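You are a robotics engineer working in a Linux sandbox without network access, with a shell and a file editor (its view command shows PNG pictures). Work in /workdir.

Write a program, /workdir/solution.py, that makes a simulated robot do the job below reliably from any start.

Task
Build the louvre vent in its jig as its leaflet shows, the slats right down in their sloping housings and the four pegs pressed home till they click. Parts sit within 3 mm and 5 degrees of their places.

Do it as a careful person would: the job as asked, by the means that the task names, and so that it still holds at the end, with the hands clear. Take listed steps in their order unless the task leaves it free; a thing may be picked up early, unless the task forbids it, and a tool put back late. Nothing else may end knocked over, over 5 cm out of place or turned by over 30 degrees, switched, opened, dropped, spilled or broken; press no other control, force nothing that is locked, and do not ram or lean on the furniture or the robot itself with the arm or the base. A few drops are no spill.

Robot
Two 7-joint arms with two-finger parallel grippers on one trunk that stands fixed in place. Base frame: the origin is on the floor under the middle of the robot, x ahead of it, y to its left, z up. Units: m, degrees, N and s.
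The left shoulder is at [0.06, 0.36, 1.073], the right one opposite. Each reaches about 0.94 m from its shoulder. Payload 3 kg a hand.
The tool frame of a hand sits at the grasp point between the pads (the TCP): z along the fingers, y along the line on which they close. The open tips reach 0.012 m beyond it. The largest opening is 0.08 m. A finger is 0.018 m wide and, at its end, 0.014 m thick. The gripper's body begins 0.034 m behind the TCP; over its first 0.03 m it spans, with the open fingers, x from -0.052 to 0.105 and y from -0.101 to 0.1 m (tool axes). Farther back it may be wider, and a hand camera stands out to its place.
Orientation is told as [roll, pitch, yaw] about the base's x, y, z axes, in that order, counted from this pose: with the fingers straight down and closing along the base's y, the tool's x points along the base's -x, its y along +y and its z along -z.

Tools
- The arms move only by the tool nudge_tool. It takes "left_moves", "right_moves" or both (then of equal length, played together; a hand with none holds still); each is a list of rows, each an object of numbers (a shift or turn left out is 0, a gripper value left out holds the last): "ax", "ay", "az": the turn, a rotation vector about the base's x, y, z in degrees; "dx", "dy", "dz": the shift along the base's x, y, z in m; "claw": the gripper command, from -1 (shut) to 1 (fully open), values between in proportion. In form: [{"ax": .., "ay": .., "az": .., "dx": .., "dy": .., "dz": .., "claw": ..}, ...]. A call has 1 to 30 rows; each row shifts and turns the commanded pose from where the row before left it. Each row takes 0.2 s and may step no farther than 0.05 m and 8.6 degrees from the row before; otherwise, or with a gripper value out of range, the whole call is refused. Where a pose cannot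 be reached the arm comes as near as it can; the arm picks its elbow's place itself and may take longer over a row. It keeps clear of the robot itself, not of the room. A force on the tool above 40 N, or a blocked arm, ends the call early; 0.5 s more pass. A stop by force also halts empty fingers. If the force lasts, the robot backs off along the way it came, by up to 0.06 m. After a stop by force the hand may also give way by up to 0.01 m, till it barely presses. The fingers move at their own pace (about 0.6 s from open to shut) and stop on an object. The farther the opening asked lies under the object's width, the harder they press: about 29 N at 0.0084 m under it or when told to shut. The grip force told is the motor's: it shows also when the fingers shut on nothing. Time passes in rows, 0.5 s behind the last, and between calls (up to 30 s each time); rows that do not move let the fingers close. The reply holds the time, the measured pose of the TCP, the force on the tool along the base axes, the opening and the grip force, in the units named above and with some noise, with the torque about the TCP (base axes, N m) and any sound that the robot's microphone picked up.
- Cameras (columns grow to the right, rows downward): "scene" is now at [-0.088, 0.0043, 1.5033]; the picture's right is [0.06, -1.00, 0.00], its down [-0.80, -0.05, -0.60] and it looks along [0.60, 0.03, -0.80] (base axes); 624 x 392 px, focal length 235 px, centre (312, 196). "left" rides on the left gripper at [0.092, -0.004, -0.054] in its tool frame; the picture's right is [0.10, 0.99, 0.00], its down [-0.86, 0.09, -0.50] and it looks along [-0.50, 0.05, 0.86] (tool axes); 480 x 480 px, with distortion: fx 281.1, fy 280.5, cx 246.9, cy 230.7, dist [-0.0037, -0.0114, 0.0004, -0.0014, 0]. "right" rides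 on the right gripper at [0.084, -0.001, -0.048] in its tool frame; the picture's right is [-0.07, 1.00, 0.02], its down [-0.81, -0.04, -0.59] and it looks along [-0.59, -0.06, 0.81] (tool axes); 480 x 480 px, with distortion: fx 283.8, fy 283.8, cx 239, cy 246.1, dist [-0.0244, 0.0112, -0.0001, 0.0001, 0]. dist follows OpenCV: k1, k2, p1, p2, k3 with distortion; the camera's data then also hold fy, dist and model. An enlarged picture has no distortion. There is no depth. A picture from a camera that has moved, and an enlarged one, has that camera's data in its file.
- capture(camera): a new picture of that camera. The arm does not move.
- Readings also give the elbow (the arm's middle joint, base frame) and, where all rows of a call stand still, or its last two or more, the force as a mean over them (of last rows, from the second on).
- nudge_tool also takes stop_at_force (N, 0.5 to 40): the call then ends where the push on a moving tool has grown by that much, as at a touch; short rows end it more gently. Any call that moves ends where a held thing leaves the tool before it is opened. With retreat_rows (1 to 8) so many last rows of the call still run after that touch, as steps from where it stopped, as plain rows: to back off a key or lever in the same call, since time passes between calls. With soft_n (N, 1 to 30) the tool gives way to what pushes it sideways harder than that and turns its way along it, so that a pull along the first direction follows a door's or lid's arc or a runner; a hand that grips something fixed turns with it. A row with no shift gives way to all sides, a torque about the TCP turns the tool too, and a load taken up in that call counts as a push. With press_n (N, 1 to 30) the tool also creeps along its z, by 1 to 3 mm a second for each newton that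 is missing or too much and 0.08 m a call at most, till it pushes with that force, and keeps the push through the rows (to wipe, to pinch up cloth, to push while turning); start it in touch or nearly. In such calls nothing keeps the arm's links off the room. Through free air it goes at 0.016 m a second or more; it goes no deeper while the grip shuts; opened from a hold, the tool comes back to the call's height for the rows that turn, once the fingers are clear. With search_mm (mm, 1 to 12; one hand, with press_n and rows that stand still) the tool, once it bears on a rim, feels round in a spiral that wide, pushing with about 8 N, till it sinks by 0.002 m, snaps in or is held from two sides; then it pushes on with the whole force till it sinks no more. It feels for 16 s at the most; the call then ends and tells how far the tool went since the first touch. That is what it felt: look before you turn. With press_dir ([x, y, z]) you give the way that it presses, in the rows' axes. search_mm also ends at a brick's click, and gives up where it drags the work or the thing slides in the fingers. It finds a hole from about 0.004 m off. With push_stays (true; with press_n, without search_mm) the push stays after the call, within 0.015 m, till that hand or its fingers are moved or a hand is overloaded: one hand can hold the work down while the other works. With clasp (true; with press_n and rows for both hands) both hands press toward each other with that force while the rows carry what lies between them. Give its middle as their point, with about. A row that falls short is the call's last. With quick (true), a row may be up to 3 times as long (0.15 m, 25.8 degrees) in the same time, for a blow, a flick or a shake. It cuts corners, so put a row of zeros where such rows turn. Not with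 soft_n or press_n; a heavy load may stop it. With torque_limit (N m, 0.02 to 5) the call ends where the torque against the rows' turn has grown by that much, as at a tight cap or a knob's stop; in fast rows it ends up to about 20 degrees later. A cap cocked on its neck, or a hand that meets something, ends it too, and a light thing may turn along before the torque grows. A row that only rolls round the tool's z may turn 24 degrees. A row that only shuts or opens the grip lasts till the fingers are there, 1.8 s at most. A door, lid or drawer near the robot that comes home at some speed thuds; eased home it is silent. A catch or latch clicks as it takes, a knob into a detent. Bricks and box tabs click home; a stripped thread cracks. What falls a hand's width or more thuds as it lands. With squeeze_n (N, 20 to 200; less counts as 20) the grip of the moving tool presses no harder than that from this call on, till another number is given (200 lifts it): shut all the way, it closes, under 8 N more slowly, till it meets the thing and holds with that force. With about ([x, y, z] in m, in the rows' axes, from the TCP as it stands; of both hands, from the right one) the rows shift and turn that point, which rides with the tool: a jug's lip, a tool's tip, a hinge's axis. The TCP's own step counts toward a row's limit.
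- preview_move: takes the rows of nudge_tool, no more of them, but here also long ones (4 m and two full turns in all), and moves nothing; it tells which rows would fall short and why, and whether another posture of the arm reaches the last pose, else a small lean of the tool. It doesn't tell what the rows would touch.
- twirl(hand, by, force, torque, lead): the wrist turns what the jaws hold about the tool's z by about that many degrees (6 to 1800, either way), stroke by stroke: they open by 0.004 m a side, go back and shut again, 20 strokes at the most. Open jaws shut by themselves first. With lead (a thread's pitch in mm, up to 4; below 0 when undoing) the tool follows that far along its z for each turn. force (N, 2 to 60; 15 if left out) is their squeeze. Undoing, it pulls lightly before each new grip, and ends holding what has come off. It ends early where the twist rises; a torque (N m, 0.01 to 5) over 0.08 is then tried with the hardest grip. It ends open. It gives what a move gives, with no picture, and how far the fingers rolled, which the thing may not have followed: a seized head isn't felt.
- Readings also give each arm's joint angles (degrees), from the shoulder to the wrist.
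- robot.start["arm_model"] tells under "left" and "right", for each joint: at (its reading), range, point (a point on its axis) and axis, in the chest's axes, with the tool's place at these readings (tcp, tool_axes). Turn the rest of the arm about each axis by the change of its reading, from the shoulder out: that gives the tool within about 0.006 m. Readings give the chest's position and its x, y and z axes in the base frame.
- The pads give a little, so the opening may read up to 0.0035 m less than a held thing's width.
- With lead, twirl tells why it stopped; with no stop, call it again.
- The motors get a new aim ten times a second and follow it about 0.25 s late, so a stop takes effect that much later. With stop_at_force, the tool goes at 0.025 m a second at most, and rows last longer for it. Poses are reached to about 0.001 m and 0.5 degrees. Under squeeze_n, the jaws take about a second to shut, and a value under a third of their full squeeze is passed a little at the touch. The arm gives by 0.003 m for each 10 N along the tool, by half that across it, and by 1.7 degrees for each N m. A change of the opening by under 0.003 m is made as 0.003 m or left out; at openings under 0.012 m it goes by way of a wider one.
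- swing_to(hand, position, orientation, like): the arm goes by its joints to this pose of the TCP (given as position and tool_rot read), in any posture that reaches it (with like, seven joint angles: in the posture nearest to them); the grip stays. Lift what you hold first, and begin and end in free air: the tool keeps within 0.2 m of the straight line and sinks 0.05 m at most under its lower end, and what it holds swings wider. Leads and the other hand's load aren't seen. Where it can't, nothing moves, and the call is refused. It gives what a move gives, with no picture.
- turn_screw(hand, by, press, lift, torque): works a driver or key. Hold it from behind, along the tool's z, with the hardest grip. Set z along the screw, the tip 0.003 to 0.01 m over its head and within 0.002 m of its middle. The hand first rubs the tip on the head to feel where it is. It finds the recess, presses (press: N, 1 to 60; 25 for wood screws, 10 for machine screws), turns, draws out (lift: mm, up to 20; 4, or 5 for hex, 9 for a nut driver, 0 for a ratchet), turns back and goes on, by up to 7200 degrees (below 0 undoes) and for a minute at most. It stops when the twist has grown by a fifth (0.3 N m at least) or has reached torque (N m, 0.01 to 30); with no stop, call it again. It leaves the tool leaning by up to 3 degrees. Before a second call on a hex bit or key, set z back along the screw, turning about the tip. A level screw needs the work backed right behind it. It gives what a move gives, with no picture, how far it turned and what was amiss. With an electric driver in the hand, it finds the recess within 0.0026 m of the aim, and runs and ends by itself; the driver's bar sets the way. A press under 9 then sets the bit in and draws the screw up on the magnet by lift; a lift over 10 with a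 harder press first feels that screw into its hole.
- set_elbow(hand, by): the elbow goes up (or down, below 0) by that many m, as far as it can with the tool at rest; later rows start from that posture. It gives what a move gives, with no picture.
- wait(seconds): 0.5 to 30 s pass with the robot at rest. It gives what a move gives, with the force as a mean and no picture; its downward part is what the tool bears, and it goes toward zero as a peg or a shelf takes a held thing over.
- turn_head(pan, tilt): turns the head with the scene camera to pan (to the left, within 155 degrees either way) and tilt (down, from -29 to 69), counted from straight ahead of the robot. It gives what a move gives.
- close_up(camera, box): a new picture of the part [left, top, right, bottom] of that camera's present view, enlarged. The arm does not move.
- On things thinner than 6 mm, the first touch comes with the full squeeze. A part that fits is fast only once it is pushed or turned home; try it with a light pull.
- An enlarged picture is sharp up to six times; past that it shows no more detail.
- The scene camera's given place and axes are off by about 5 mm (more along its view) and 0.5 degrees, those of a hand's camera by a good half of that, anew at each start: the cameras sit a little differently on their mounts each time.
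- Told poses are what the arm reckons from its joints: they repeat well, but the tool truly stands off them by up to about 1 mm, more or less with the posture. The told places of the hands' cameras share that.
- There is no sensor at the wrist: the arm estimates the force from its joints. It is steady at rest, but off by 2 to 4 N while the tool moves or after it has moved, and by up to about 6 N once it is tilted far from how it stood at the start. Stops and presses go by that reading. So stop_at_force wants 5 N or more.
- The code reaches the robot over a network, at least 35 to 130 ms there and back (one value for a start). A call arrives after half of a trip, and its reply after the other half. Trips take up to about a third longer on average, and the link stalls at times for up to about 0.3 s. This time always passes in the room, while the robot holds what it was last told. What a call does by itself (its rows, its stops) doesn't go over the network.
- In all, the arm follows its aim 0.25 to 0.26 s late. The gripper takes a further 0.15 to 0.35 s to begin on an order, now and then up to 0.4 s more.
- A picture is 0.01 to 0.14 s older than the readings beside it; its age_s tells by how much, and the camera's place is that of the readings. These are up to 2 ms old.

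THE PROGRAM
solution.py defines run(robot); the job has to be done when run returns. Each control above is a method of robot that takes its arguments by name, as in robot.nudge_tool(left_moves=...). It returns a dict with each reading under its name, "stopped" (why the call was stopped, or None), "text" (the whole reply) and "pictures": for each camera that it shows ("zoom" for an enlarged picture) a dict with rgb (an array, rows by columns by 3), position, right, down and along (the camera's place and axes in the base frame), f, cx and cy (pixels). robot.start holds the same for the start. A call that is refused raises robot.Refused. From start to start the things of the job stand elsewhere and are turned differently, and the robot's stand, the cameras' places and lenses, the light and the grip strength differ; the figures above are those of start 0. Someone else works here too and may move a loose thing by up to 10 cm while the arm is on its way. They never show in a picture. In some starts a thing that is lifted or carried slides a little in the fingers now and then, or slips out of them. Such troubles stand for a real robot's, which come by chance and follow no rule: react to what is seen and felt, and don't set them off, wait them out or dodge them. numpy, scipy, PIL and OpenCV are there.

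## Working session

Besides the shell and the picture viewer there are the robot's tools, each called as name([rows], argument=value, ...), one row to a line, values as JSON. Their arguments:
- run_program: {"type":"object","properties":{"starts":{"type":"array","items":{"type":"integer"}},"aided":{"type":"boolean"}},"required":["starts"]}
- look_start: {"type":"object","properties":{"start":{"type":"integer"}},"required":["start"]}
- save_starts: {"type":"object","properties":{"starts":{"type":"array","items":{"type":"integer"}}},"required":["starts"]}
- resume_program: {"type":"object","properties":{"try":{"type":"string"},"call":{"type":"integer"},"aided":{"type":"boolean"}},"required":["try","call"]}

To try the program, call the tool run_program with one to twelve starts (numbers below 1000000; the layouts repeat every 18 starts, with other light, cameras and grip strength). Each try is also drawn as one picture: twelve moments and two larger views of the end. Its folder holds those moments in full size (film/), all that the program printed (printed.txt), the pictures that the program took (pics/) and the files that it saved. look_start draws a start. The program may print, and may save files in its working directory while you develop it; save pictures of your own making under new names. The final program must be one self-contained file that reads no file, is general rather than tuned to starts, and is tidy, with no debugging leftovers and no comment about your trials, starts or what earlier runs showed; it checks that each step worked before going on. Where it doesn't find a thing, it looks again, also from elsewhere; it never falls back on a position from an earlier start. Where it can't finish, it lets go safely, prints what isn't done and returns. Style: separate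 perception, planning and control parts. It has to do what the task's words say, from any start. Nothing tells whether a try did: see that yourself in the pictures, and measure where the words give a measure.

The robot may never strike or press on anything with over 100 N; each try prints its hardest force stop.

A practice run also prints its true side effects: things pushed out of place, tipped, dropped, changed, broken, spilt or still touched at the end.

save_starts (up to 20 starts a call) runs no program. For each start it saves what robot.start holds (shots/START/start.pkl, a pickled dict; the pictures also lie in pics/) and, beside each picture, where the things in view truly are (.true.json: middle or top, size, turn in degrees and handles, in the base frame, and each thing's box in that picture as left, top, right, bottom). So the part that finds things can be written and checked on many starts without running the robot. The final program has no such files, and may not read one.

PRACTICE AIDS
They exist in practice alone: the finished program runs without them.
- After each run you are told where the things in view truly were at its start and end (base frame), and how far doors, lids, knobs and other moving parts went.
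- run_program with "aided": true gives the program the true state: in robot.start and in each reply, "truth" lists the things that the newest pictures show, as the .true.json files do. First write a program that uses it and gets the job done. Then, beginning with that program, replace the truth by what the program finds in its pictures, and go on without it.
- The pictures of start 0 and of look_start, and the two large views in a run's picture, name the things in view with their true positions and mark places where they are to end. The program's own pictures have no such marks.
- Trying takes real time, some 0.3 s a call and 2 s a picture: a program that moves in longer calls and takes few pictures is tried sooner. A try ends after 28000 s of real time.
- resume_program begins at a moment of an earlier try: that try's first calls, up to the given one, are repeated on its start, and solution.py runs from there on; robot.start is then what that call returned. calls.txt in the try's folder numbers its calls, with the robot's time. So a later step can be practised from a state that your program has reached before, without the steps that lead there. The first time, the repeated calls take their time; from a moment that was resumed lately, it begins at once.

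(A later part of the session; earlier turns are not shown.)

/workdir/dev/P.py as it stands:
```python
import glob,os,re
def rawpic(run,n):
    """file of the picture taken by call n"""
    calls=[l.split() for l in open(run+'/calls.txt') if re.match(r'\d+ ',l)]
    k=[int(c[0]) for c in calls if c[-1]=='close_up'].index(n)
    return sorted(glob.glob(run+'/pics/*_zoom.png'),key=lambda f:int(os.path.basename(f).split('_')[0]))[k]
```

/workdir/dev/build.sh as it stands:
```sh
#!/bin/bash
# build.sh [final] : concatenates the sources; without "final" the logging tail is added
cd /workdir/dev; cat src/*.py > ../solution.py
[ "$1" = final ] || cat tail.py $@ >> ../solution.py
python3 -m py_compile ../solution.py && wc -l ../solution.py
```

```bash
cd /workdir && cat dev/src/f_control.py
```

```text
# ======================================================================================================
# Control
# ======================================================================================================

class Setback(Exception):
    """Something went otherwise than planned. The greater its weight, the less a new try promises."""

    def __init__(self, message, weight=1):
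        super().__init__(message)
        self.weight = weight


class Rig:
    """The link to the robot, its newest readings and its head camera."""

    def __init__(self, robot):
        self.robot, self.readings = robot, dict(robot.start)
        self.arms = [Arm(self, side) for side in ('left', 'right')]
        self.head_mount, self.clicks = np.eye(4), 0

    def call(self, control, **arguments):
        try:
            reply = getattr(self.robot, control)(**arguments)
        except self.robot.Refused as refusal:
            raise Setback(f'{control} was refused: {refusal}') from refusal
        self.readings.update(reply)
        self.clicks += any(sound in reply['text'] for sound in ('click', 'snap'))
        return reply

    def enlarged(self, camera, corner, size):
        box = [int(v) for v in (*corner, *np.add(np.asarray(corner, int), size))]
        return self.call('close_up', camera=camera, box=box)['pictures']['zoom']

    def look(self, points, sharpness):
        """A view of the points from the head, joined from tiles of about this focal length."""
        whole = View(self.robot.start['pictures']['scene'], self.head_mount)
        pixels = np.clip(whole.project(np.reshape(points, (-1, 3))), 0, whole.size)
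        tile = (whole.size * min(1.0, whole.f / sharpness)).astype(int)
        counts = np.ceil(np.ptp(pixels, axis=0) / (tile - 2)).astype(int)
        first = (pixels.min(0) + pixels.max(0) - counts * (tile - 2)) / 2
        corners = [np.clip(first + index * (tile - 2), 0, whole.size - tile) for index in np.ndindex(*counts)]
        return View.joined([self.enlarged('scene', corner, tile) for corner in corners], self.head_mount)


class Arm:
    """One arm with its gripper and its camera."""

    ROW = 0.2

    def __init__(self, rig, side):
        self.rig, self.side = rig, side
        start = rig.readings
        chest = frame(np.transpose(start['chest axes']), start['chest position'])
        self.kinematics = Kinematics(start['arm_model'][side], chest)
        self.lens = View(start['pictures'][side])
        self.bracket, self.mount = inverse(self.pose) @ self.lens.told, np.eye(4)
        self.parking, self.at_work, self.way_out = self.joints, False, Z
        self.handicap = 0.0     # grows where this arm gets stuck, so that the other one is tried
        self.misses = []        # tool poses at which it has failed to get a part

    def reading(self, name):
        return np.array(self.rig.readings[f'{self.side}_{name}'], float)

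    @property
    def pose(self):
        axes = Rotation.from_euler('xyz', self.reading('tool_rot'), degrees=True).as_matrix()
        return frame(axes * (-1, 1, -1), self.reading('position'))

    @property
    def camera(self):
        """The camera's pose in the tool frame."""
        return self.bracket @ self.mount

    @property
    def joints(self):
        return self.reading('joint angles')

    @property
    def gap(self):
        return float(self.reading('finger_gap'))

    def hand(self, opening=None):
        return hand_boxes(self.gap if opening is None else opening, self.camera)

    def fingers(self):
        """The boxes of the hand that stand in its camera's view."""
        return self.hand()[5:-1].grown(MM).moved(self.pose)

    def can_guide(self, shape, grip):
        """Whether the grip will do for seating the part. Of a slat, the camera has to see the nearer end."""
        if shape.name != 'slat' or not grip.firm:
            return grip.firm
        self.lens.pose = grip.pose @ self.camera
        end = shape.half * (np.sign(grip.pose[0, 0]), 0, 1)
        return abs(grip.pose[0, 3]) < 0.55 * shape.half[0] and self.lens.contains(self.lens.project(end), 22)

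    def rows(self, rows, **options):
        return self.rig.call('nudge_tool', **{f'{self.side}_moves': rows}, **options)

    def move(self, *goals, speed=0.06, guard=None):
        """Goes straight from pose to pose. Returns False if a touch of `guard` newtons or anything else stopped it."""
        rows = []
        for start, end in zip((self.pose, *goals), goals):
            count = int(max(distance(start, end) / (speed * self.ROW), angle(start, end) / 4)) + 1
            step = np.r_[end[:3, 3] - start[:3, 3], np.degrees(rotation_between(start, end))] / count
            rows += [dict(zip(('dx', 'dy', 'dz', 'ax', 'ay', 'az'), step.tolist()))] * count
        options = {'stop_at_force': guard} if guard else {}
        return not any(self.rows(rows[i:i + 30], **options)['stopped'] for i in range(0, len(rows), 30))

    def move_by(self, vector, **options):
        return self.move(shift(vector) @ self.pose, **options)

    def swing(self, start, end):
        """Goes by the joints from one posture to another; a stretch that is refused is split, at last done in rows."""
        poses = self.kinematics.forward(np.linspace(start, end, 4))[0]
        turned = Rotation.from_matrix(poses[-1, :3, :3] * (-1, 1, -1)).as_euler('xyz', degrees=True)
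        try:
            arrived = not self.rig.call('swing_to', hand=self.side, position=poses[-1, :3, 3].tolist(),
                                        orientation=turned.tolist(), like=end.tolist())['stopped']
        except Setback:
            if np.abs(end - start).max() > 25:
                self.swing(start, (start + end) / 2)
                return self.swing((start + end) / 2, end)
            arrived = self.move(*poses[1:])
        if not arrived:
            raise Setback(f"the {self.side} arm was stopped on its way: {self.rig.readings['stopped']}")

    def open(self, opening):
        if abs(opening - self.gap) > MM:
            self.rows([{'claw': float(np.clip(opening / 0.04 - 1, -1, 1))}])

    def shut(self):
        self.rows([{'claw': -1.0}, {}])

    def holds(self, grip):
        return (grip.width - 4.5 * MM if grip.firm else 3 * MM) < self.gap < grip.approach.width + 2.5 * MM

    def press(self, force, seconds):
        """Pushes along the fingers."""
        self.rows([{}] * round(seconds / self.ROW), press_n=force)

    def look(self, points=None):
        """A view from the hand, once it has come to rest, enlarged to the points if any are given."""
        self.rig.call('wait', seconds=0.6)
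        corner, size = np.zeros(2), self.lens.size.min()
        if points is not None:
            self.lens.pose = self.pose @ self.camera
            pixels = np.clip(self.lens.project(np.reshape(points, (-1, 3))), 0, size)
            side = int(np.clip(np.ptp(pixels, axis=0).max(), size / 3, size))
            corner, size = np.clip((pixels.min(0) + pixels.max(0) - side) / 2, 0, size - side), side
        return View(self.rig.enlarged(self.side, corner, size), self.mount)
```

```bash
cd /workdir && cat dev/src/g_job.py
```

```text
# ======================================================================================================
# The job
# ======================================================================================================

# How far a held part may have slid along and down the fingers (mm) and swivelled between them (degrees)
STEADY = 0.1, 0.1, 0.1
CARRIED = STEADY, (1, 3, 0.1), (12, 5, 8)
LEVELLED = (0.4, 0.5, 0.15), (3, 0.5, 0.15)
CAUGHT = STEADY, (0.3, 0.3, 16)


class Builder:
    """Works through the leaflet's steps, checking each part before it goes on to the next."""

    def __init__(self, robot):
        self.rig = Rig(robot)
        self.arms = self.rig.arms
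        self.bench = self.planner = None
        self.move = self.held = None        # the move under way, and its part's pose in the tool frame

    # ---- finding the work

    def get_ready(self):
        rise = [{'dz': 0.02}] * 11
        self.rig.call('nudge_tool', left_moves=rise, right_moves=rise)
        self.bench = self.find_bench()
        self.planner = Planner(self.bench, self.arms)
        for arm in self.arms:
            arm.parking = arm.joints
        for arm in self.arms:
            arm.parking = self.planner.parking(arm)
            self.travel(arm, arm.parking)
        middle = self.bench.jig.pose[:3, 3]
        first, second = sorted(self.arms, key=lambda arm: np.linalg.norm(arm.kinematics.shoulder - middle))
        self.bench.set_jig(*self.calibrate(first, np.r_[doubt(15, 15, 20, 0.01, 2), 0.04]))
        self.calibrate(second, np.r_[doubt(0.7, 0.7, 0.7, 0.01, 0.1), 0.001])
        self.survey()

    def find_bench(self):
        """Finds the jig with the head camera, roughly: the bench's height is left to the hands' cameras."""
        for height in (0.72, 0.68, 0.76):
            region = Boxes.spanning(((0.3, -0.55, height), (1.0, 0.55, height))).corners()
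            found = []
            for pose in find_jig(self.rig.look(region, 450), height):
                view = self.rig.look(jig_shape(1.15).solid.moved(pose).corners(), 1000)
                found += [locate(view, jig_shape(scale), pose, doubt(6, 6, 0.1, 0.001, 2))
                          for scale in np.arange(0.9, 1.11, 0.015)]
                best = max(found, key=lambda seen: seen.score)
                if best.score > 0.6:
                    bench = Bench(best.pose, best.shape.unit / MM)
                    bench.find_leaflet(view)
                    return bench
        raise Setback('the jig is nowhere to be seen')

    def calibrate(self, arm, doubts):
        """Looks at the jig from several sides to learn how the hand's camera sits. Returns the jig's pose and scale."""
        jig, postures, views = self.bench.jig, [], []
        for reach, around, pitches in ((0.19, 0, (0, 8)), (0.36, 90, (-25, -10, 20)), (0.18, 180, (0, 8, 20)),
                                       (0.36, 180, (35, 25)), (0.22, 270, (30, 20)), (0.27, 0, (-28, -20))):
            cost, joints = self.planner.viewpoint(arm, apply(jig.pose, (0, -0.02, 0.012)), reach,
                                                  range(around - 30, around + 31, 15), pitches)
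            postures += [joints] if np.isfinite(cost) else []
        for joints in sorted(postures, key=lambda joints: joints[6]):
            with suppress(Setback):
                self.bring(arm, joints)
                views.append(arm.look(jig.solid.grown(0.015).corners()))
        if len(views) < 2:
            return jig.pose, self.bench.scale
        pose, scale, mount, score = calibrate(views, jig.pose, self.bench.scale, doubts, doubt(3, 3, 8, 0.35, 0.35))
        if score < 0.5:
            raise Setback(f"the {arm.side} hand's camera doesn't make out the jig")
        arm.mount = mount
        return pose, scale

    def survey(self, tipped=False):
        """Takes stock of the bench with the head camera."""
        for arm in self.arms:
            self.park(arm)
        bench = self.bench
        area = Boxes.spanning(((-0.32, -0.24, 0), (0.42, 0.2, 0.05))).moved(bench.jig.pose)
        view = self.rig.look(area.corners(), 1250)
        if not bench.loose and not bench.placed():
            *_, mount, score = calibrate([view], bench.jig.pose, bench.scale, np.full(7, 1e-5), doubt(5, 5, 14, 0.5, 0.5))
            self.rig.head_mount, view.pose = mount, view.told @ mount
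        bench.find_leaflet(view)
        bench.take_in(view, tipped=tipped)
        bench.map_clutter(view, anew=True)

    def look_over(self, target):
        """Takes stock of the bench round a point, from above, with the hand that gets there more easily."""
        options = [(*self.planner.viewpoint(arm, target, 0.25), arm) for arm in self.arms]
        cost, joints, arm = min(options, key=lambda option: option[0])
        if np.isfinite(cost):
            arm.open(WIDE)
            self.bring(arm, joints)
            view = arm.look()
            self.bench.take_in(view, arm.fingers(), tipped=True)
            self.bench.map_clutter(view, arm.fingers())

    def look_closer(self, seats):
        """Searches the bench with the hands' cameras, till no part for these seats is missing."""
        for x, y in ((0.21, -0.12), (0.22, 0.01), (0.05, -0.15), (0, 0), (-0.18, -0.12), (-0.2, 0.05)):
            if any(self.bench.missing()[seat.shape] for seat in seats):
                self.look_over(apply(self.bench.jig.pose, (x, y, 0)))

    # ---- getting about

    def travel(self, arm, joints):
        load = arm.hand() + (self.move.thing.shape.solid.moved(self.held) if self.move and self.move.arm is arm else Boxes())
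        for stop in self.planner.route(arm, joints, load):
            arm.swing(arm.joints, stop)

    def park(self, arm):
        if arm.at_work:
            self.travel(arm, arm.parking)
            arm.at_work = False

    def bring(self, arm, joints, way_out=Z):
        self.park(self.planner.other(arm))
        arm.at_work, arm.way_out = True, way_out
        self.travel(arm, joints)

    # ---- handling parts

    def come_over(self, move):
        """Looks at the part from just above it and, if need be, from elsewhere. Returns the tool pose to come down to."""
        arm, thing, bench = move.arm, move.thing, self.bench

        def found_from(joints):
            self.bring(arm, joints)
            arm.open(WIDE)
            seen = bench.check(arm.look(thing.solid.grown(0.025).corners()), thing, arm.fingers(), 6)
            thing.pose = seen.pose if seen.score > 0.6 else thing.pose
            return seen.score > 0.6

        if not found_from(move.over_part):
            cost, elsewhere = self.planner.viewpoint(arm, thing.pose[:3, 3], 0.2, without=[thing])
            if not (np.isfinite(cost) and found_from(elsewhere)):
                bench.forget(thing)
                raise Setback(f'the {thing.shape.name} is not where it was seen')
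            self.bring(arm, move.over_part)
        return thing.pose @ move.grip.approach.pose

    def come_down(self, move, goal):
        arm = move.arm
        arm.move(shift(Z * (HOVER - 0.01)) @ goal)
        arrived = arm.move(shift(Z * 0.022) @ goal, guard=7) and arm.move(goal, speed=0.02, guard=6)
        if not arrived and distance(arm.pose, goal) > 2.5 * MM:
            arm.misses.append(goal)
            raise Setback(f'the fingers met something on their way to the {move.thing.shape.name}')

    def sweep(self, move):
        """Pushes a part along the bench with the shut fingertips, and looks where it has come to lie."""
        goal = self.come_over(move)
        move.arm.shut()
        self.come_down(move, goal)
        if not move.arm.move_by((move.landing.pose - move.thing.pose)[:3, 3] * (1, 1, 0), speed=0.015, guard=8):
            move.arm.misses.append(goal)
        move.arm.move_by(Z * HOVER)
        self.bench.loose.remove(move.thing)
        self.look_over(move.landing.pose[:3, 3])

    def take(self, move):
        """Grips a part and lifts it."""
        arm, thing, grip, bench = move.arm, move.thing, move.grip, self.bench
        goal = self.come_over(move)
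        opening = self.planner.opening_for(arm, goal, grip.approach.width, Z, bench.obstacles([thing]))
        arm.open(opening)
        self.come_down(move, goal)
        arm.shut()
        if not arm.holds(grip):
            arm.open(opening)
            arm.misses.append(goal)
            raise Setback(f'the fingers did not get the {thing.shape.name}')
        self.move, self.held = move, grip.centred(inverse(arm.pose) @ thing.pose)
        bench.loose.remove(thing)
        if not arm.move_by(Z * HOVER, guard=32) or not arm.holds(grip):
            raise Setback(f'the {thing.shape.name} did not come up freely')

    def follow_part(self, slacks, lead=0.15):
        """Checks how the part sits in the fingers: (view, whether it was made out).

        Each slack allows it more play than the one before, and counts only if it then fits better by `lead`.
        """
        arm, shape = self.move.arm, self.move.thing.shape
        view = arm.look(shape.solid.grown(0.045).moved(arm.pose @ self.held).corners() if shape.name == 'peg' else None)
        if not arm.holds(self.move.grip):
            raise Setback(f'the {shape.name} has left the fingers')
        pads, cover = arm.pose @ shift(Z * TIP / 3) @ turn(X, 90), arm.fingers() + self.bench.cover()
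        guess, bar, made_out = arm.pose @ self.held, 0.4, False
        if shape.name == 'peg' and abs(unit(view.eye - guess[:3, 3]) @ guess[:3, 2]) > 0.9:
            return view, False
        for along, down, swivel in slacks:
            seen = locate(view, shape, guess, doubt(along, down, 0.2, 0.2, swivel), cover, pads, 1.2 * MM)
            LOGS.append(round(seen.score * 100))
            if seen.score > bar:
                self.held, made_out = inverse(arm.pose) @ seen.pose, True
                bar = seen.score + lead
            bar = max(bar, 0.6)
        return view, made_out

    def sight(self, slacks, lead=0.15):
        """Measures the held part and its seat. Returns how the seat has shifted for this arm."""
        arm, seat = self.move.arm, self.move.landing.seat
        view, made_out = self.follow_part(slacks, lead)
        if not made_out and seat.shape.name != 'peg':
            raise Setback(f"the {seat.shape.name} can't be made out in the fingers")
        cover = arm.fingers() + seat.shape.solid.grown(MM).moved(arm.pose @ self.held)
        return self.bench.anchor(view, cover) @ self.bench.play_of(seat, view, cover)

    def tool_for(self, drift, travel, aside=(0, 0, 0)):
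        """The tool pose that holds the part so far before the end of its way."""
        landing = self.move.landing
        return drift @ shift(landing.way * (travel - landing.rise) + aside) @ landing.pose @ inverse(self.held)

    def let_go(self):
        arm, thing, landing = self.move.arm, self.move.thing, self.move.landing
        thing.pose = shift(-landing.way * landing.rise) @ landing.pose
        width = max(self.move.grip.width, arm.gap + MM)
        arm.open(self.planner.opening_for(arm, arm.pose, width, landing.way, self.bench.obstacles()))
        self.move = self.held = None
        if landing.seat:
            landing.seat.thing = thing
        else:
            self.bench.loose.append(thing)
        if landing.exit is not None:
            arm.move_by(landing.exit, speed=0.025)
        arm.move_by(landing.way * (landing.hover - landing.rise))

    def put_down(self):
        """Sets the held part on a free spot of the bench."""
        arm = self.move.arm
        self.bring(arm, self.move.over_landing)
        self.follow_part(CARRIED)
        arm.move(self.tool_for(np.eye(4), HOVER - 0.01), guard=7)
        if arm.move(self.tool_for(np.eye(4), 8 * MM), guard=7):
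            arm.move(self.tool_for(np.eye(4), -1.5 * MM), speed=0.008, guard=5)
        self.let_go()

    def level(self, drift):
        """Rests the held slat on both stiles, next to its housings: that squares it in the fingers."""
        arm, landing = self.move.arm, self.move.landing
        depth, aside = landing.seat.depth, self.bench.jig.pose[:3, :3] @ landing.seat.open_side * -3.3 * MM
        arm.move(self.tool_for(drift, depth + 9 * MM, aside), guard=8)
        if arm.move(self.tool_for(drift, depth - 10 * MM, aside), speed=0.008, guard=10.01):
            raise Setback('the slat did not come to rest on the stiles')
        resting = self.tool_for(drift, depth, aside) @ self.held
        lengthwise = (inverse(resting) @ arm.pose @ self.held)[0, 3]
        self.held = self.move.grip.centred(inverse(arm.pose) @ resting @ shift(X * lengthwise))
        arm.move_by(landing.way * 7 * MM)

    def lag(self, drift, travel):
        """How far the held part's worst corner is from where it should be, so far before the end of its way."""
        seat, wanted = self.move.landing.seat, self.tool_for(drift, travel) @ self.held
        return max(seat.misfit(seat.pose @ inverse(wanted) @ self.move.arm.pose @ self.held))

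    def carry(self):
        """Brings the held part before its seat, by another way if it has slid far. Returns the seat's shift."""
        move = self.move
        self.bring(move.arm, move.over_landing, move.landing.way)
        drift = self.sight(CARRIED)
        slid = self.held @ move.grip.pose
        if distance(slid, np.eye(4)) > 8 * MM or angle(slid, np.eye(4)) > 7:
            onward = self.planner.move_on(move, self.held, move.landing.seat)
            if not onward:
                raise Setback(f'the {move.thing.shape.name} sits badly in the fingers')
            move.grip, move.landing, move.over_landing = onward.grip, onward.landing, onward.over_landing
            self.bring(move.arm, move.over_landing, move.landing.way)
            drift = self.sight(CARRIED)
        return drift

    def insert(self):
        """Brings the held part into its seat: it comes in a little toward the open side, then settles."""
        drift = self.carry()
        arm, landing = self.move.arm, self.move.landing
        seat, axes = landing.seat, self.bench.jig.pose[:3, :3]
        aside, mouth = axes @ seat.open_side * 1.1 * MM, seat.depth + 4 * MM
        entered = max(seat.depth - 14 * MM, landing.rise)
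        for dodge in ((0, 0), (0, 0), (1, 0), (-1, 0), (0, 1), (0, -1)):
            dodge = (axes @ seat.pose[:3, :2]) @ dodge * (2 * MM if seat.shape.name == 'peg' else MM)
            arm.move(self.tool_for(drift, mouth + 10 * MM, aside), guard=8)
            if seat.shape.name == 'slat':
                self.level(drift)
            arm.move(self.tool_for(drift, mouth, aside), guard=8)
            drift = self.sight(LEVELLED if seat.shape.name == 'slat' else CARRIED)
            arm.move(self.tool_for(drift, seat.depth + 2 * MM, aside + dodge), speed=0.012, guard=8)
            arm.move(self.tool_for(drift, seat.depth - 3 * MM, aside + dodge),
                     self.tool_for(drift, max(seat.depth - 6 * MM, entered), dodge / 2),
                     self.tool_for(drift, entered), speed=0.012, guard=8)
            drift = self.sight(CAUGHT, 0.08)
            if self.lag(drift, entered) < min(4 * MM, seat.depth - entered - 0.8 * MM):
                arm.move(self.tool_for(drift, landing.rise), speed=0.015, guard=8)
                if seat.shape.name == 'slat':
                    self.follow_part(CAUGHT)
                if self.lag(drift, landing.rise) < max(4 * MM, (entered - landing.rise) / 2):
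                    return self.let_go()
            arm.move_by(landing.way * ((self.tool_for(drift, mouth + 10 * MM) - arm.pose)[:3, 3] @ landing.way), guard=15)
        raise Setback(f'the {seat.name} does not go in')

    def inspect(self, arm, seat):
        """Looks at a part in its seat. Returns how far it stands out (None if it isn't made out) and the seat's shift."""
        bench, thing = self.bench, seat.thing
        arm.open(WIDE)
        view = arm.look(thing.solid.grown(0.045).corners())
        drift = bench.anchor(view, arm.fingers() + thing.solid, [thing])
        seen = bench.in_seat(seat, view, arm.fingers())
        if seen.score < bench.FAINT:
            return None, drift
        thing.pose = seen.pose
        return seat.misfit(inverse(bench.jig.pose) @ seen.pose)[0], drift

    def push(self, arm, seat, home, out):
        """Sets the shut fingertips on a part and pushes. Returns how far short of `home` they stopped."""
        way, is_peg, clicks = arm.way_out, seat.shape.name == 'peg', self.rig.clicks
        top = way * (min(seat.depth, PRESS_HOVER - 6 * MM) if out is None else out)
        if is_peg and out:
            top = (seat.thing.pose - self.bench.jig.pose @ seat.pose)[:3] @ (0, 0, seat.shape.half[2], 1)
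        arm.shut()
        if arm.move(shift(top + way * 5 * MM) @ home, guard=7):
            arm.move(shift(way * max(top @ way - 6 * MM, 0)) @ home, shift(-way * 2 * MM) @ home, speed=0.012, guard=6.01)
        for force in (18, 30, 30, 30) if is_peg else (12, 12, 18):
            arm.press(force, 1.6 if is_peg else 1.0)
            felt = (arm.pose - home)[:3, 3] @ way
            LOG('  pressed', felt * 1000, arm.reading('wrist_force'), self.rig.clicks - clicks) if is_peg else 0
            if self.rig.clicks > clicks or felt < (-3 if is_peg else 1) * MM:
                break
        if not arm.move(shift(way * PRESS_HOVER) @ home):
            raise Setback(f'the hand did not come away from the {seat.name}')
        return felt

    def press_home(self, seat):
        """Presses a part to the end of its seat, and checks by touch, sight and sound that it is there."""
        arm, home, before = self.planner.pressing(seat)
        self.bring(arm, before, self.bench.jig.pose[:3, :3] @ seat.way)
        out, drift = self.inspect(arm, seat)
        clicks = self.rig.clicks
        felt = self.push(arm, seat, drift @ home, out)
        out, _ = self.inspect(arm, seat)
        clicked, seat.presses = self.rig.clicks > clicks, seat.presses + 1
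        confirmed = (clicked or seat.shape.name != 'peg') if out is None else out < 3.5 * MM
        seat.done = confirmed and -3 * MM < felt < (2.5 if clicked else 1.5) * MM
        LOG(seat.name, 'felt', round(felt * 1000, 1), 'seen', out and round(out * 1000, 1))
        if seat.done:
            return
        if out is None or felt < -3 * MM:
            seat.thing = None
            raise Setback(f'the {seat.name} is not found in its seat')
        if seat.presses % 2 == 0 and min(felt, out) > 4 * MM and seat.shape.name != 'slat':
            self.bench.loose.append(seat.thing)
            seat.thing = None
        raise Setback(f'the {seat.name} still stands {max(felt, out) / MM:.1f} mm proud')

    # ---- the steps

    def choose(self, seats):
        """The next move. Failing one, it looks more closely, and at last allows the clutter less room."""
        bench, move = self.bench, self.planner.next_move(seats)
        if not move:
            for thing in bench.parts_for(seats):
                self.look_over(thing.pose[:3, 3])
            self.look_closer(seats)
        for lower in (0, 6 * MM, 6 * MM) if not move else ():
            bench.clutter = bench.clutter.moved(shift(-Z * lower))
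            if move := self.planner.next_move(seats):
                break
        if not move:
            for thing in bench.parts_for(seats):
                bench.forget(thing)
            raise Setback(f'there is no way to bring a part to the {seats[0].name}', weight=3)
        return move

    def advance(self, seats):
        """Does the next thing that brings one of these seats nearer to done."""
        begun = [seat for seat in seats if seat.thing]
        if begun:
            return self.press_home(begun[0])
        move = self.choose(seats)
        if not move.grip.width:
            return self.sweep(move)
        self.take(move)
        if move.landing.seat:
            return self.insert()
        self.put_down()
        if move.landing.exit is not None or (move.thing.shape.name == 'peg' and not move.grip.firm):
            self.bench.loose.remove(move.thing)
            self.look_over(move.landing.pose[:3, 3])

    def free_hands(self):
        """Backs the hands out of the work and puts down what is still held: on a free spot, or where it came from."""
        for arm in self.arms:
            short = self.bench.jig.pose[2, 3] + 0.115 - arm.pose[2, 3]
            if arm.at_work and short > 0:
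                arm.move_by(arm.way_out * short / arm.way_out[2], guard=15)
        move = self.move
        if move and move.arm.gap > 3 * MM:
            back = Move(0, move.arm, move.thing, move.grip, Landing(move.thing.pose, Z), move.over_part, move.over_part)
            move.grip.width = move.arm.gap + MM
            self.move = self.planner.move_on(move, self.held) or back
            self.put_down()
        self.move = self.held = None

    def take_stock(self, step, upset):
        """Makes sure of the parts for a step; after a setback, with the hands cleared and from the whole bench anew."""
        if upset:
            self.free_hands()
        if upset or step is self.bench.steps[-1]:
            self.survey(tipped=upset)
        self.look_closer(step)

    def work_through(self, step):
        patience, upset, known = 8.0 + 3 * len(step), False, False
        for arm in self.arms:
            arm.handicap = 0.0
        while seats := [seat for seat in step if not seat.done]:
            patience -= 0.25
            if patience < 0:
                raise Setback(f'the {seats[0].name} could not be fitted')
            try:
                if not known:
                    self.take_stock(step, upset)
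                known = True
                self.advance(seats)
            except Setback as setback:
                patience, upset, known = patience - setback.weight, True, False
                print(f'Setback: {setback}.')
                LOG('#%d SETBACK' % _S['n'], setback)

    def build(self):
        self.get_ready()
        for step in self.bench.steps:
            self.work_through(step)

    def wind_up(self):
        if self.planner:
            self.free_hands()
            for arm in self.arms:
                self.park(arm)


def run(robot):
    builder = Builder(robot)
    for stage in (builder.build, builder.wind_up):
        try:
            stage()
        except Setback as setback:
            print(f'Stopped: {setback}.')
    undone = [seat.name for seat in builder.bench.seats if not seat.done] if builder.bench else ['the whole vent']
    print(f"Not done: {', '.join(undone)}." if undone else 'The louvre vent is built.')
```

```bash
cd /workdir && sed -n 280,340p dev/src/e_planning.py; cat dev/src/c_scene.py
```

```text
        """The nearest posture with the tool shifted, or None."""
        costs, found = self.postures(arm, shift(vector) @ arm.kinematics.forward(joints)[0], joints)
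        return found[0] if np.isfinite(costs[0]) and np.abs(found[0] - joints).max() < 45 else None

    def takings_with(self, grips, thing, obstacles, keep=50):
        """For each arm, the best of these grips with which it can take the part: (arm, grips, costs, postures)."""
        result = []
        for arm in self.arms:
            (costs,), (joints,) = self.grip_costs(arm, [g.approach for g in grips], [thing.pose], Z, obstacles)
            costs = costs + [g.cost for g in grips] + (0 if arm.at_work else 0.3) + arm.handicap
            chosen = [i for rank, i in enumerate(np.argsort(costs))
                      if np.isfinite(costs[i]) and (rank < keep or arm.can_guide(thing.shape, grips[i]))][:170]
            if chosen:
                result.append((arm, [grips[i] for i in chosen], costs[chosen], joints[chosen]))
        return result

    def takings(self, thing, obstacles, most=2):
        """`takings_with` the plain grips or, where none of them is easy, with the awkward ones too."""
        for effort, enough in enumerate((3, 9, np.inf)[:most + 1]):
            result = self.takings_with(grips_for(thing, effort), thing, obstacles)
            if any(costs[0] < enough for _, _, costs, _ in result):
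                break
        return result

    def best_move(self, thing, takings, landings, obstacles):
        """The cheapest move of a part to one of the landings, which all come in the same way; or None."""
        best, way = None, landings[0].way
        for arm, grips, take_costs, take_joints in takings:
            costs, joints = self.grip_costs(arm, grips, [landing.pose for landing in landings], way, obstacles)
            costs += take_costs + np.abs(joints - take_joints).max(2) / 400 + [[landing.cost] for landing in landings]
            if landings[0].seat:
                costs[:, [not arm.can_guide(thing.shape, grip) for grip in grips]] = np.inf
            for flat in np.argsort(costs, axis=None)[:8]:
                row, column = divmod(flat, len(grips))
                if costs[row, column] >= (best.cost if best else np.inf):
                    break
                landing = landings[row]
                over_part = self.backed_off(arm, take_joints[column], Z * HOVER)
                over_landing = self.backed_off(arm, joints[row, column], way * (landing.hover - landing.rise))
                if over_part is not None and over_landing is not None:
                    best = Move(costs[row, column], arm, thing, grips[column], landing, over_part, over_landing)
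        return best

    def free_spots(self, thing, obstacles):
        """Groups of poses in which the part can be put down, a group for each spot, roomy and near ones first."""
        shape, jig, groups = thing.shape, self.bench.jig.pose, []
        rest = max(shape.rests[-1:] + shape.odd_rests * thing.fallen, key=lambda rest: rest[2, :3] @ thing.pose[2, :3])
        spots = np.array(list(itertools.product(np.arange(-0.28, 0.27, 0.02), np.arange(-0.19, 0.08, 0.02))))
        if shape.name == 'peg':
            spots = spots[(spots[:, 0] > -0.25) & (spots[:, 1] > -0.18)]
        poses = jig @ planar(np.array([(x, y, k * np.pi / 4) for x, y in spots for k in range(8)])) @ rest
        gaps = shape.solid.gaps(poses, obstacles + thing.solid, 0.04)
        room = (gaps * (gaps > 0.014) * self.bench.bears(shape, poses)).reshape(-1, 8) / 0.04
        away = np.linalg.norm(poses[::8, :3, 3] - thing.pose[:3, 3], axis=1)
        merit = np.where(room.any(1), room.max(1) + room.mean(1) - 2 * away, -np.inf)
        while len(groups) < 10 and np.isfinite(merit.max()):
            best = merit.argmax()
            groups.append(poses.reshape(-1, 8, 4, 4)[best, room[best] > 0])
            merit[np.linalg.norm(spots - spots[best], axis=1) < 0.05] = -np.inf
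        return groups

@dataclass(eq=False)
class Thing:
    shape: Shape
    pose: np.ndarray

    @property
    def solid(self):
        return self.shape.solid.moved(self.pose)

    @property
    def fallen(self):
        return self.shape.name != 'peg' and bool(self.pose[2, 2] < 0.5)


@dataclass(eq=False)
class Seat:
    """A part's place in the jig's frame. It comes in against `way`, and meets its mates `depth` before the end."""
    name: str
    shape: Shape
    pose: np.ndarray
    way: np.ndarray
    depth: float
    open_side: np.ndarray
    mates: tuple = ()
    thing: Thing = None
    presses: int = 0
    done: bool = False

    def twins(self):
        """The poses of the part that are as good as one another, as turns in its own frame."""
        if self.shape.name == 'peg':
            return [turn(Z, degrees) for degrees in range(0, 360, 30)]
        return [turn(Z, degrees) for degrees in range(0, 360, self.shape.period)]

    def misfit(self, pose):
        """How far a part at this pose stands out of the seat, and how far beside it: its worst corner, a peg's tip."""
        off = inverse(self.pose) @ pose
        if self.shape.name == 'peg':
            corners = [-Z * self.shape.half]
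        else:
            corners = Boxes(np.eye(4), self.shape.half).corners()[0]
            off = min((off @ twin for twin in self.twins()), key=lambda p: angle(p, np.eye(4)))
        moves = (apply(off, corners) - corners) @ self.pose[:3, :3].T
        out = moves @ self.way
        return float(np.abs(out).max()), float(np.linalg.norm(moves - np.outer(out, self.way), axis=1).max())


def vent_seats(scale):
    """The seats, in the leaflet's steps: stiles, slats, rails, pegs."""
    u = scale * MM
    slat, rail, peg = slat_shape(scale), rail_shape(scale), peg_shape(scale)
    slope = turn(X, SLOPE)
    sides, ends = (('left', -1), ('right', 1)), (('back', 1), ('front', -1))

    def at(x, y, z):
        return shift(np.array((x, y, BOARD + z)) * u)

    stiles = [Seat(f'{side} stile', stile_shape(f'{side} stile', scale, -x), at(x * STILE_X, 0, 20), Z, 10 * u, X * x)
              for side, x in sides]
    slats = [Seat(f'slat {k + 1}', slat, at(0, k * HOUSING_PITCH - 49.5, 23) @ slope, slope[:3, 2], 44 * u,
                  slope[:3, 1], stiles) for k in (3, 2, 1, 0)]
    rails = [Seat(f'{end} rail', rail, at(0, y * RAIL_Y, 20), Z, 20 * u, Y * y, stiles) for end, y in ends]
    pegs = [Seat(f'{end} {side} peg', peg, at(x * STILE_X, y * RAIL_Y, 29), Z, 36 * u, X * 0, [under])
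            for (end, y), under in zip(ends, rails) for side, x in sides[::-1]]
    return [stiles, *([seat] for seat in slats), rails, pegs]


class Bench:
    """What is known of the bench: the jig, its seats, the loose parts and whatever else is in the way."""

    SURE, LIKELY, FAINT = 0.8, 0.68, 0.5

    def __init__(self, jig, scale):
        self.fixtures, self.loose, self.mistaken = {}, [], []
        self.clutter, self.relief = Boxes(), np.nan
        self.set_jig(jig, scale)

    def set_jig(self, pose, scale):
        self.jig, self.scale = Thing(jig_shape(scale), pose), scale
        self.steps = vent_seats(scale)
        self.seats = sum(self.steps, [])

    def parts_for(self, seats):
        return [thing for thing in self.loose if any(thing.shape is seat.shape for seat in seats)]

    def bears(self, shape, poses, margin=0.01):
        """For each pose, whether a part there is well within the bench's top."""
        local = inverse(self.jig.pose) @ poses
        corners = shape.solid.grown(margin).corners().reshape(-1, 3) @ local[:, :3, :3].transpose(0, 2, 1)
        return BENCH.distance_to((corners + local[:, None, :3, 3]) * (1, 1, 0)).max(1) < MM

    def forget(self, thing):
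        """Drops a loose part that has proved a false find; what misleads twice isn't believed again."""
        self.loose.remove(thing)
        self.mistaken.append(thing)

    def placed(self):
        return [seat.thing for seat in self.seats if seat.thing]

    def open_seats(self):
        """What is left to do of the first step that isn't done."""
        return next(filter(None, ([seat for seat in step if not seat.done] for step in self.steps)), [])

    def things(self, without=()):
        return [t for t in (self.jig, *self.fixtures.values(), *self.loose, *self.placed()) if t not in without]

    def solids(self, without=()):
        return sum((thing.solid for thing in self.things(without)), Boxes())

    def cover(self, without=()):
        return sum((thing.shape.core.moved(thing.pose) for thing in self.things(without)), Boxes())

    def tall(self):
        leaflet = self.fixtures.get('leaflet')
        return BENCH_BACK.moved(self.jig.pose) + TRUNK + (leaflet.solid if leaflet else Boxes())

    def obstacles(self, without=()):
        return self.solids(without) + self.clutter + self.tall()

    def grid(self, step, far=0.38):
        """Points on the bench within the arms' range, in the jig's frame."""
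        return np.stack(np.meshgrid(np.arange(-0.32, far, step), np.arange(-0.23, 0.24, step), 0.0), -1)[:, :, 0]

    def missing(self):
        """How many parts of each shape haven't been found."""
        wanted = Counter(seat.shape for seat in self.seats if not seat.thing)
        return wanted - Counter(thing.shape for thing in self.loose)

    def green_limit(self, view):
        """The greenness that tells the bench's top from wood in this picture."""
        return np.nanpercentile(view.sample(view.greenness, apply(self.jig.pose, self.grid(0.01))), 85) - 0.09

    def find_leaflet(self, view):
        """Fits the leaflet; if it isn't made out, a long one is taken to stand right behind the jig."""
        guess = self.jig.pose @ shift(Y * (self.jig.shape.half[1] + 6 * MM))
        seen = max((locate(view, leaflet_shape(half), guess, doubt(22, 7, 0.5, 0.4, 1.5), about=guess)
                    for half in range(188, 228, 3)), key=lambda s: s.score)
        if seen.score < 0.55:
            seen = Sighting(leaflet_shape(235), guess @ shift(-6 * MM * Y))
        self.fixtures['leaflet'] = Thing(seen.shape, seen.pose)

    def check(self, view, thing, hand=Boxes(), slack=4):
        """Looks for a loose thing where it was."""
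        shape, guesses, cover = thing.shape, [thing.pose], self.cover([thing]) + hand
        drops = [(self.jig.pose @ rest - thing.pose)[2, 3] for rest in shape.rests]
        if np.abs(drops).min() < 2.5 * MM:
            guesses = [shift(Z * drop) @ thing.pose for drop in drops]
        doubts = doubt(slack, slack, 0.5, 0.3, slack * 0.04 / shape.half.max())
        usual, *others = (locate(view, shape, guess, doubts, cover) for guess in guesses)
        return best_of([usual] + [seen for seen in others if seen.score > usual.score + 0.03])

    def in_seat(self, seat, view, hand):
        """Looks for a part in its seat: at any depth and, the farther it stands out, also cocked or leaning."""
        shape, home, cover = seat.shape, self.jig.pose @ seat.pose, hand + self.cover([seat.thing])
        up, found = shift(Z * shape.half[2]), []
        for out in np.arange(0, seat.depth + MM, 2 * MM):
            foot = home @ shift(Z * out) @ inverse(up)
            shown = shown_edges(view, shape, foot @ up, cover)
            poses = np.array([foot @ turn(X, lean) @ turn(Y, cock) @ up
                              for lean in (range(-12, 13, 3) if out > 7 * MM else [0])
                              for cock in np.arange(-9, 10, 1.5) if np.radians(abs(cock)) * shape.half[0] <= out])
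            if len(shown):
                likeliest = poses[rough_scores(view, shape, shown, poses, 2 * MM).argmax()]
                found += [locate(view, shape, guess, doubt(0.6, 0.6 + out / MM / 20, 1, 2, 0.5), cover, foot)
                          for guess in (foot @ up, likeliest)]

        def merit(seen):
            proud, beside = seat.misfit(inverse(self.jig.pose) @ seen.pose)
            return seen.score - 0.1 * proud / seat.depth - (beside > (3 if shape.name in ('peg', 'slat') else 11) * MM)

        return max([Sighting(shape, home)] + found, key=merit)

    def take_in(self, view, hand=Boxes(), tipped=False):
        """Forgets loose parts that are gone from their places, and searches the view for all that are missing."""
        for thing in list(self.loose):
            seen = self.check(view, thing, hand)
            if seen.score > self.LIKELY:
                thing.pose = seen.pose
            elif seen.score < self.FAINT and len(seen.shown) > 20 and view.pixel_size(thing.pose[:3, 3]) < 1.2 * MM:
                self.loose.remove(thing)
        for seat in self.open_seats():
            if not seat.thing and self.missing()[seat.shape]:
                seen = self.in_seat(seat, view, hand)
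                seat.thing = Thing(seen.shape, seen.pose) if seen.score > self.SURE else None
        shapes = list(self.missing()) + ([] if 'block' in self.fixtures else [block_shape(self.scale)])
        for group in ([s for s in shapes if s.name != 'peg'], [s for s in shapes if s.name == 'peg']):
            found = [seen for shape in group for seen in self.candidates(view, shape, hand, tipped)]
            self.accept([seen for seen in found if seen.score > self.SURE])
            again = [self.check(view, Thing(seen.shape, seen.pose), hand, 1) for seen in found
                     if seen.score > 0.5 and self.has_room_for(seen)]
            self.accept([seen for seen in again if seen.score > self.LIKELY])

    def candidates(self, view, shape, hand, tipped):
        step, count = {'peg': (3 * MM, 24), 'slat': (4 * MM, 20)}.get(shape.name, (5 * MM, 10))
        cover, green = self.cover() + hand, self.green_limit(view)
        spots = apply(self.jig.pose, self.grid(step).reshape(-1, 3))
        spots = spots[view.contains(view.project(spots))]
        spots[self.jig.solid.distance_to(spots + Z * MM) < 0, 2] += BOARD * shape.unit
        found = []
        for rest in shape.rests[:1] + shape.odd_rests * tipped:
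            free = spots[view.sample(view.greenness, spots + rest[:3, 3]) < green]
            free = free[~cover.hide(free + rest[:3, 3], view.eye)]
            found += search(view, shape, rest, free, step, green, count, doubt(3, 3, 0.7, 0.3, 3), cover)
        if shape.name == 'peg' and 'block' in self.fixtures:
            holes = [self.fixtures['block'].pose @ shift((X * x + Z * 8) * shape.unit) for x in BLOCK_HOLES]
            found += [locate(view, shape, hole, doubt(1, 1, 1.5, 1, 1), cover) for hole in holes]
        return found

    def has_room_for(self, seen):
        """Whether one more of its kind is wanted, and nothing else is where it was seen."""
        wanted = 'block' not in self.fixtures if seen.shape.name == 'block' else self.missing()[seen.shape]
        misled = sum(wrong.shape is seen.shape and distance(seen.pose, wrong.pose) < 0.01 for wrong in self.mistaken)
        holders = [self.fixtures.get('block')] if seen.shape.name == 'peg' and seen.pose[2, 2] > 0.9 else []
        return wanted and misled < 2 and seen.shape.solid.gaps(seen.pose, self.solids(holders))[0] > -3 * MM

    def accept(self, sightings):
        for seen in sorted(sightings, key=lambda s: -s.score):
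            if not self.has_room_for(seen):
                continue
            if seen.shape.name == 'block':
                self.fixtures['block'] = Thing(seen.shape, seen.pose)
            else:
                self.loose.append(Thing(seen.shape, seen.pose))

    def map_clutter(self, view, hand=Boxes(), anew=False):
        """Boxes round whatever else stands beyond the jig (the slats' rack, another kit). Each view pares them down."""
        step = 6 * MM
        cells = self.grid(step, 0.46)
        (x, y, _), points, green = cells.transpose(2, 0, 1), apply(self.jig.pose, cells), self.green_limit(view)
        known = sum((t.solid.grown((12 if t.shape.name == 'block' else 3) * MM) for t in self.things()), hand)
        ground = view.sample(view.greenness, points)
        ground[known.hide(points.reshape(-1, 3) + Z * MM, view.eye).reshape(x.shape)] = np.nan
        filled = binary_opening((ground < green) & (x > 0.11) & (y < 0.12), np.ones((2, 2)))
        ceiling = np.where(x < 0.31, 0.018, np.where(x < 0.38, 0.042, 0.056))
        heights = ground * 0
        for level in np.arange(0.004, 0.05, 0.008):
            heights[filled & ~(view.sample(view.greenness, points + Z * level) > green)] = level + 0.012
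        self.relief = np.fmin(np.minimum(heights, ceiling), np.nan if anew else self.relief)
        spans = []
        for row, levels in zip(cells.transpose(1, 0, 2), np.nan_to_num(self.relief).T):
            for height, run in itertools.groupby(zip(levels, row), key=lambda cell: cell[0]):
                run = [cell for _, cell in run]
                if height:
                    spans.append((run[0] - (X + Y) * step / 2, run[-1] + (X + Y) * step / 2 + Z * height))
        self.clutter = Boxes.spanning(*spans).moved(self.jig.pose) if spans else Boxes()

    def anchor(self, view, cover, without=()):
        """Sets a hand camera's view right by the jig and the parts in it. Returns where the arm takes the room to be."""
        home = inverse(self.jig.pose)
        members = [self.jig] + [thing for thing in self.placed() if thing not in without]
        whole = joined_shape([(thing.shape, home @ thing.pose) for thing in members])
        seen = locate(view, whole, self.jig.pose, doubt(1.2, 1.2, 1.0, 0.15, 0.15),
                      cover + self.cover([*members, *without]), about=shift(view.eye))
        if seen.score < 0.35:
            return np.eye(4)
        drift = seen.pose @ home
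        view.pose = inverse(drift) @ view.pose
        return drift

    def play_of(self, seat, view, cover):
        """Measures the seat's mates again, and returns the shift that their play gives the seat."""
        shifts = []
        for mate in seat.mates:
            seen = locate(view, mate.shape, mate.thing.pose, doubt(0.4, 0.4, 0.2, 0.1, 0.2),
                          cover + self.cover([mate.thing]))
            if seen.score > 0.5:
                mate.thing.pose = seen.pose
            shifts.append((mate.thing.pose - self.jig.pose @ mate.pose)[:3, 3])
        return shift(np.mean(shifts, 0) * (1, 1, 0)) if shifts else np.eye(4)


def find_jig(view, height):
    """Likely poses of the jig on a bench of about this height, best first."""
    spots = np.stack(np.meshgrid(np.arange(0.3, 0.9, 0.01), np.arange(-0.6, 0.6, 0.01), height), -1).reshape(-1, 3)
    green = np.nanpercentile(view.sample(view.greenness, spots), 93) - 0.12
    found = [seen for scale in (0.97, 1.03)
             for seen in search(view, jig_shape(scale), np.eye(4), spots, 0.01, green, 5, doubt(6, 6, 0.1, 0.001, 3))]
    poses = np.reshape([seen.pose @ turn(Z, 180 * (seen.pose[0, 0] < 0)) for seen in found], (-1, 4, 4))
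    return poses[distinct(poses, np.array([seen.score for seen in found]), 3, 0.03, 180)]
```

```bash
cd /workdir && dev/build.sh && cat dev/lib.py | head -120
```

```text
2282 ../solution.py
import sys; sys.path.insert(0,"/workdir/dev")
import glob,json,time,pickle,sys
for _f in sorted(glob.glob('/workdir/dev/src/*.py')): exec(compile(open(_f).read(),_f,'exec'))
np.set_printoptions(precision=3,suppress=True,linewidth=170)
def pic(f):
    p=json.load(open(f[:-3]+'json'));p['rgb']=cv2.imread(f)[...,::-1].copy();return p
def draw(view,sights,im=None,col=(255,0,255)):
    im=np.clip(view.image,0,255).astype(np.uint8)[...,::-1].copy() if im is None else im
    for s in sights:
        if len(s.shown)==0: continue
        for q in view.project(apply(s.pose,s.shape.points[s.shown])): cv2.circle(im,tuple((q*16).astype(int)),10,col,-1,cv2.LINE_AA,4)
        cv2.putText(im,'%s %.2f'%(s.shape.name[:4],s.score),tuple(view.project(s.pose[:3,3]).astype(int)),0,.4,(0,255,255),1)
    return im
def sheet(ims,cols,out='/workdir/pics/a.png',h=None):
    if h: ims=[cv2.resize(i,None,fx=h/i.shape[0],fy=h/i.shape[0],interpolation=cv2.INTER_AREA) for i in ims]
    H=max(i.shape[0] for i in ims);W=max(i.shape[1] for i in ims);M=np.zeros((-(-len(ims)//cols)*H,cols*W,3),np.uint8)
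    for k,i in enumerate(ims): M[k//cols*H:,k%cols*W:][:i.shape[0],:i.shape[1]]=i
    cv2.imwrite(out,M)
from P import rawpic
class FakeRobot:
    class Refused(Exception): pass
def state(f,start=None):
    """Builder from a saved state"""
    import re
    s=pickle.load(open(f,'rb')); start=start or re.search(r'start(\d+)',f).group(1)
    r=FakeRobot(); r.start=pickle.load(open('/workdir/shots/%d/start.pkl'%(int(start)%18),'rb'))
    b=Builder(r); b.rig.readings.update(s['readings']); b.rig.head_mount=s['head']
    for a,(m,p,w,br) in zip(b.arms,s['arms']): a.mount,a.parking,a.at_work,a.bracket=m,p,w,br
    B=b.bench=Bench(s['jig'],s['scale']); sh={x.shape.name:x.shape for x in B.seats}
    B.loose=[Thing(sh[n],p) for n,p in s['loose']]
    for x,p,d in zip(B.seats,s['placed'],s['done']):
        x.thing=None if p is None else Thing(x.shape,p); x.done=d
    for n,(h,p) in s['fix'].items(): B.fixtures[n]=Thing(block_shape(s['scale']) if n=='block' else leaflet_shape(h[0]/MM),p)
    B.clutter=Boxes(*s['clutter']); b.planner=Planner(B,b.arms); return b
def plot(b,k=900,extra=()):
    B=b.bench; im=np.full((int(.46*k),int(.8*k),3),255,np.uint8); H=inverse(B.jig.pose)
    def box(bx,col,fill=False):
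        for c in bx.moved(H).corners():
            q=cv2.convexHull(((c[:,:2]*(1,-1)+(.33,.2))*k).astype(np.int32)); cv2.fillPoly(im,[q],col) if fill else cv2.polylines(im,[q],True,col)
    for i in range(len(B.clutter.poses)): g=int(225-B.clutter.halves[i,2]*4000); box(B.clutter[[i]],(g,g,g),True)
    for t in B.things(): box(t.solid,(0,0,255) if t in B.loose else (0,120,0))
    box(BENCH.moved(B.jig.pose),(0,0,0))
    for e in extra: box(e,(255,0,0))
    return im
def last(run): return sorted(glob.glob('/workdir/runs/%s/s*.pkl'%run),key=lambda f:int(f.split('/s')[-1][:-4]))[-1]
def show(f,only=None):
    b=state(f);B=b.bench;P=b.planner;H=inverse(B.jig.pose)
    if only is not None: B.loose=[t for t in B.loose if abs((H@t.pose)[0,3]-only)<.012]
    t0=time.time();m=P.next_move(B.open_seats());print('%.1fs'%(time.time()-t0),m and (m.thing.shape.name,m.arm.side,float(round(m.cost,1)),float(round(m.grip.width*1000)),(H@m.thing.pose)[:2,3],(H@m.landing.pose)[:2,3]))
    return b,m
def first(run): return sorted(glob.glob('/workdir/runs/%s/s*.pkl'%run),key=lambda f:int(f.split('/s')[-1][:-4]))[0]
def newest(s): return [os.path.basename(d) for d in sorted(glob.glob('/workdir/runs/*_start*')) if int(d.split('start')[-1].split('_')[0])%18==s and glob.glob(d+'/s0*.pkl')][-1]
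import os
def dry(f,verbose=False):
    """plans the whole job from a saved state, moving things by decree"""
    b=state(f);B=b.bench;P=b.planner;H=inverse(B.jig.pose);out=[];R=b.rig.readings
    def swing(arm,s,e): R[arm.side+'_joint angles']=e
    Arm.swing=swing
    old=P.route
    def route(*a):
        t=time.time();p=old(*a)
        if time.time()-t>2 or len(p)>2: out.append('<route %d %.0fs>'%(len(p),time.time()-t))
        return p
    P.route=route
    for a in b.arms: a.parking=P.parking(a);swing(a,0,a.parking);a.at_work=False
    out.append('park %.2f'%b.arms[0].kinematics.forward(b.arms[0].parking)[0][0,1,3])
    try:
      for k in range(40):
        seats=B.open_seats()
        if not seats or not B.parts_for(seats): break
        m=P.next_move(seats)
        if not m: out.append('NO WAY %s'%[((H@t.pose)[:2,3]*1000).round().tolist() for t in B.parts_for(seats)]);break
        a=m.arm;out.append('%s%s%s%.0f'%(a.side[0].upper(),m.thing.shape.name.split()[-1][:2],'' if m.landing.seat else '>' if m.grip.width else '~',m.cost))
        if verbose: print(out[-1],(H@m.thing.pose)[:2,3],(H@m.landing.pose)[:2,3],m.grip.pose[:3,3],m.landing.rise)
        R[a.side+'_finger_gap']=.08;b.bring(a,m.over_part)
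        if m.grip.width:
            R[a.side+'_finger_gap']=m.grip.width;B.loose.remove(m.thing);b.move,b.held=m,inverse(m.grip.pose);b.bring(a,m.over_landing);b.move=None
            if not m.landing.seat: B.loose.append(m.thing)
        m.thing.pose=m.landing.pose
        s=m.landing.seat
        if s:
            m.thing.pose=B.jig.pose@s.pose;s.thing=m.thing;a,_,j=P.pressing(s);b.bring(a,j);s.done=True
      for a in b.arms: b.park(a)
    except Setback as e: out.append('SETBACK %s'%e)
    print(' '.join(out),'| left',sum(not s.done for s in B.seats),flush=True);return b
def zoomplot(b,k=2000,extra=(),x=(.13,.43),y=(-.2,.1)):
    im=plot(b,k,extra); return im[int((.2-y[1])*k):int((.2-y[0])*k),int((.33+x[0])*k):int((.33+x[1])*k)]
def V(run,n): return cv2.imread('/workdir/runs/%s/v%03d.jpg'%(run,n))
def S(run,n): return '/workdir/runs/%s/s%03d.pkl'%(run,n)
```

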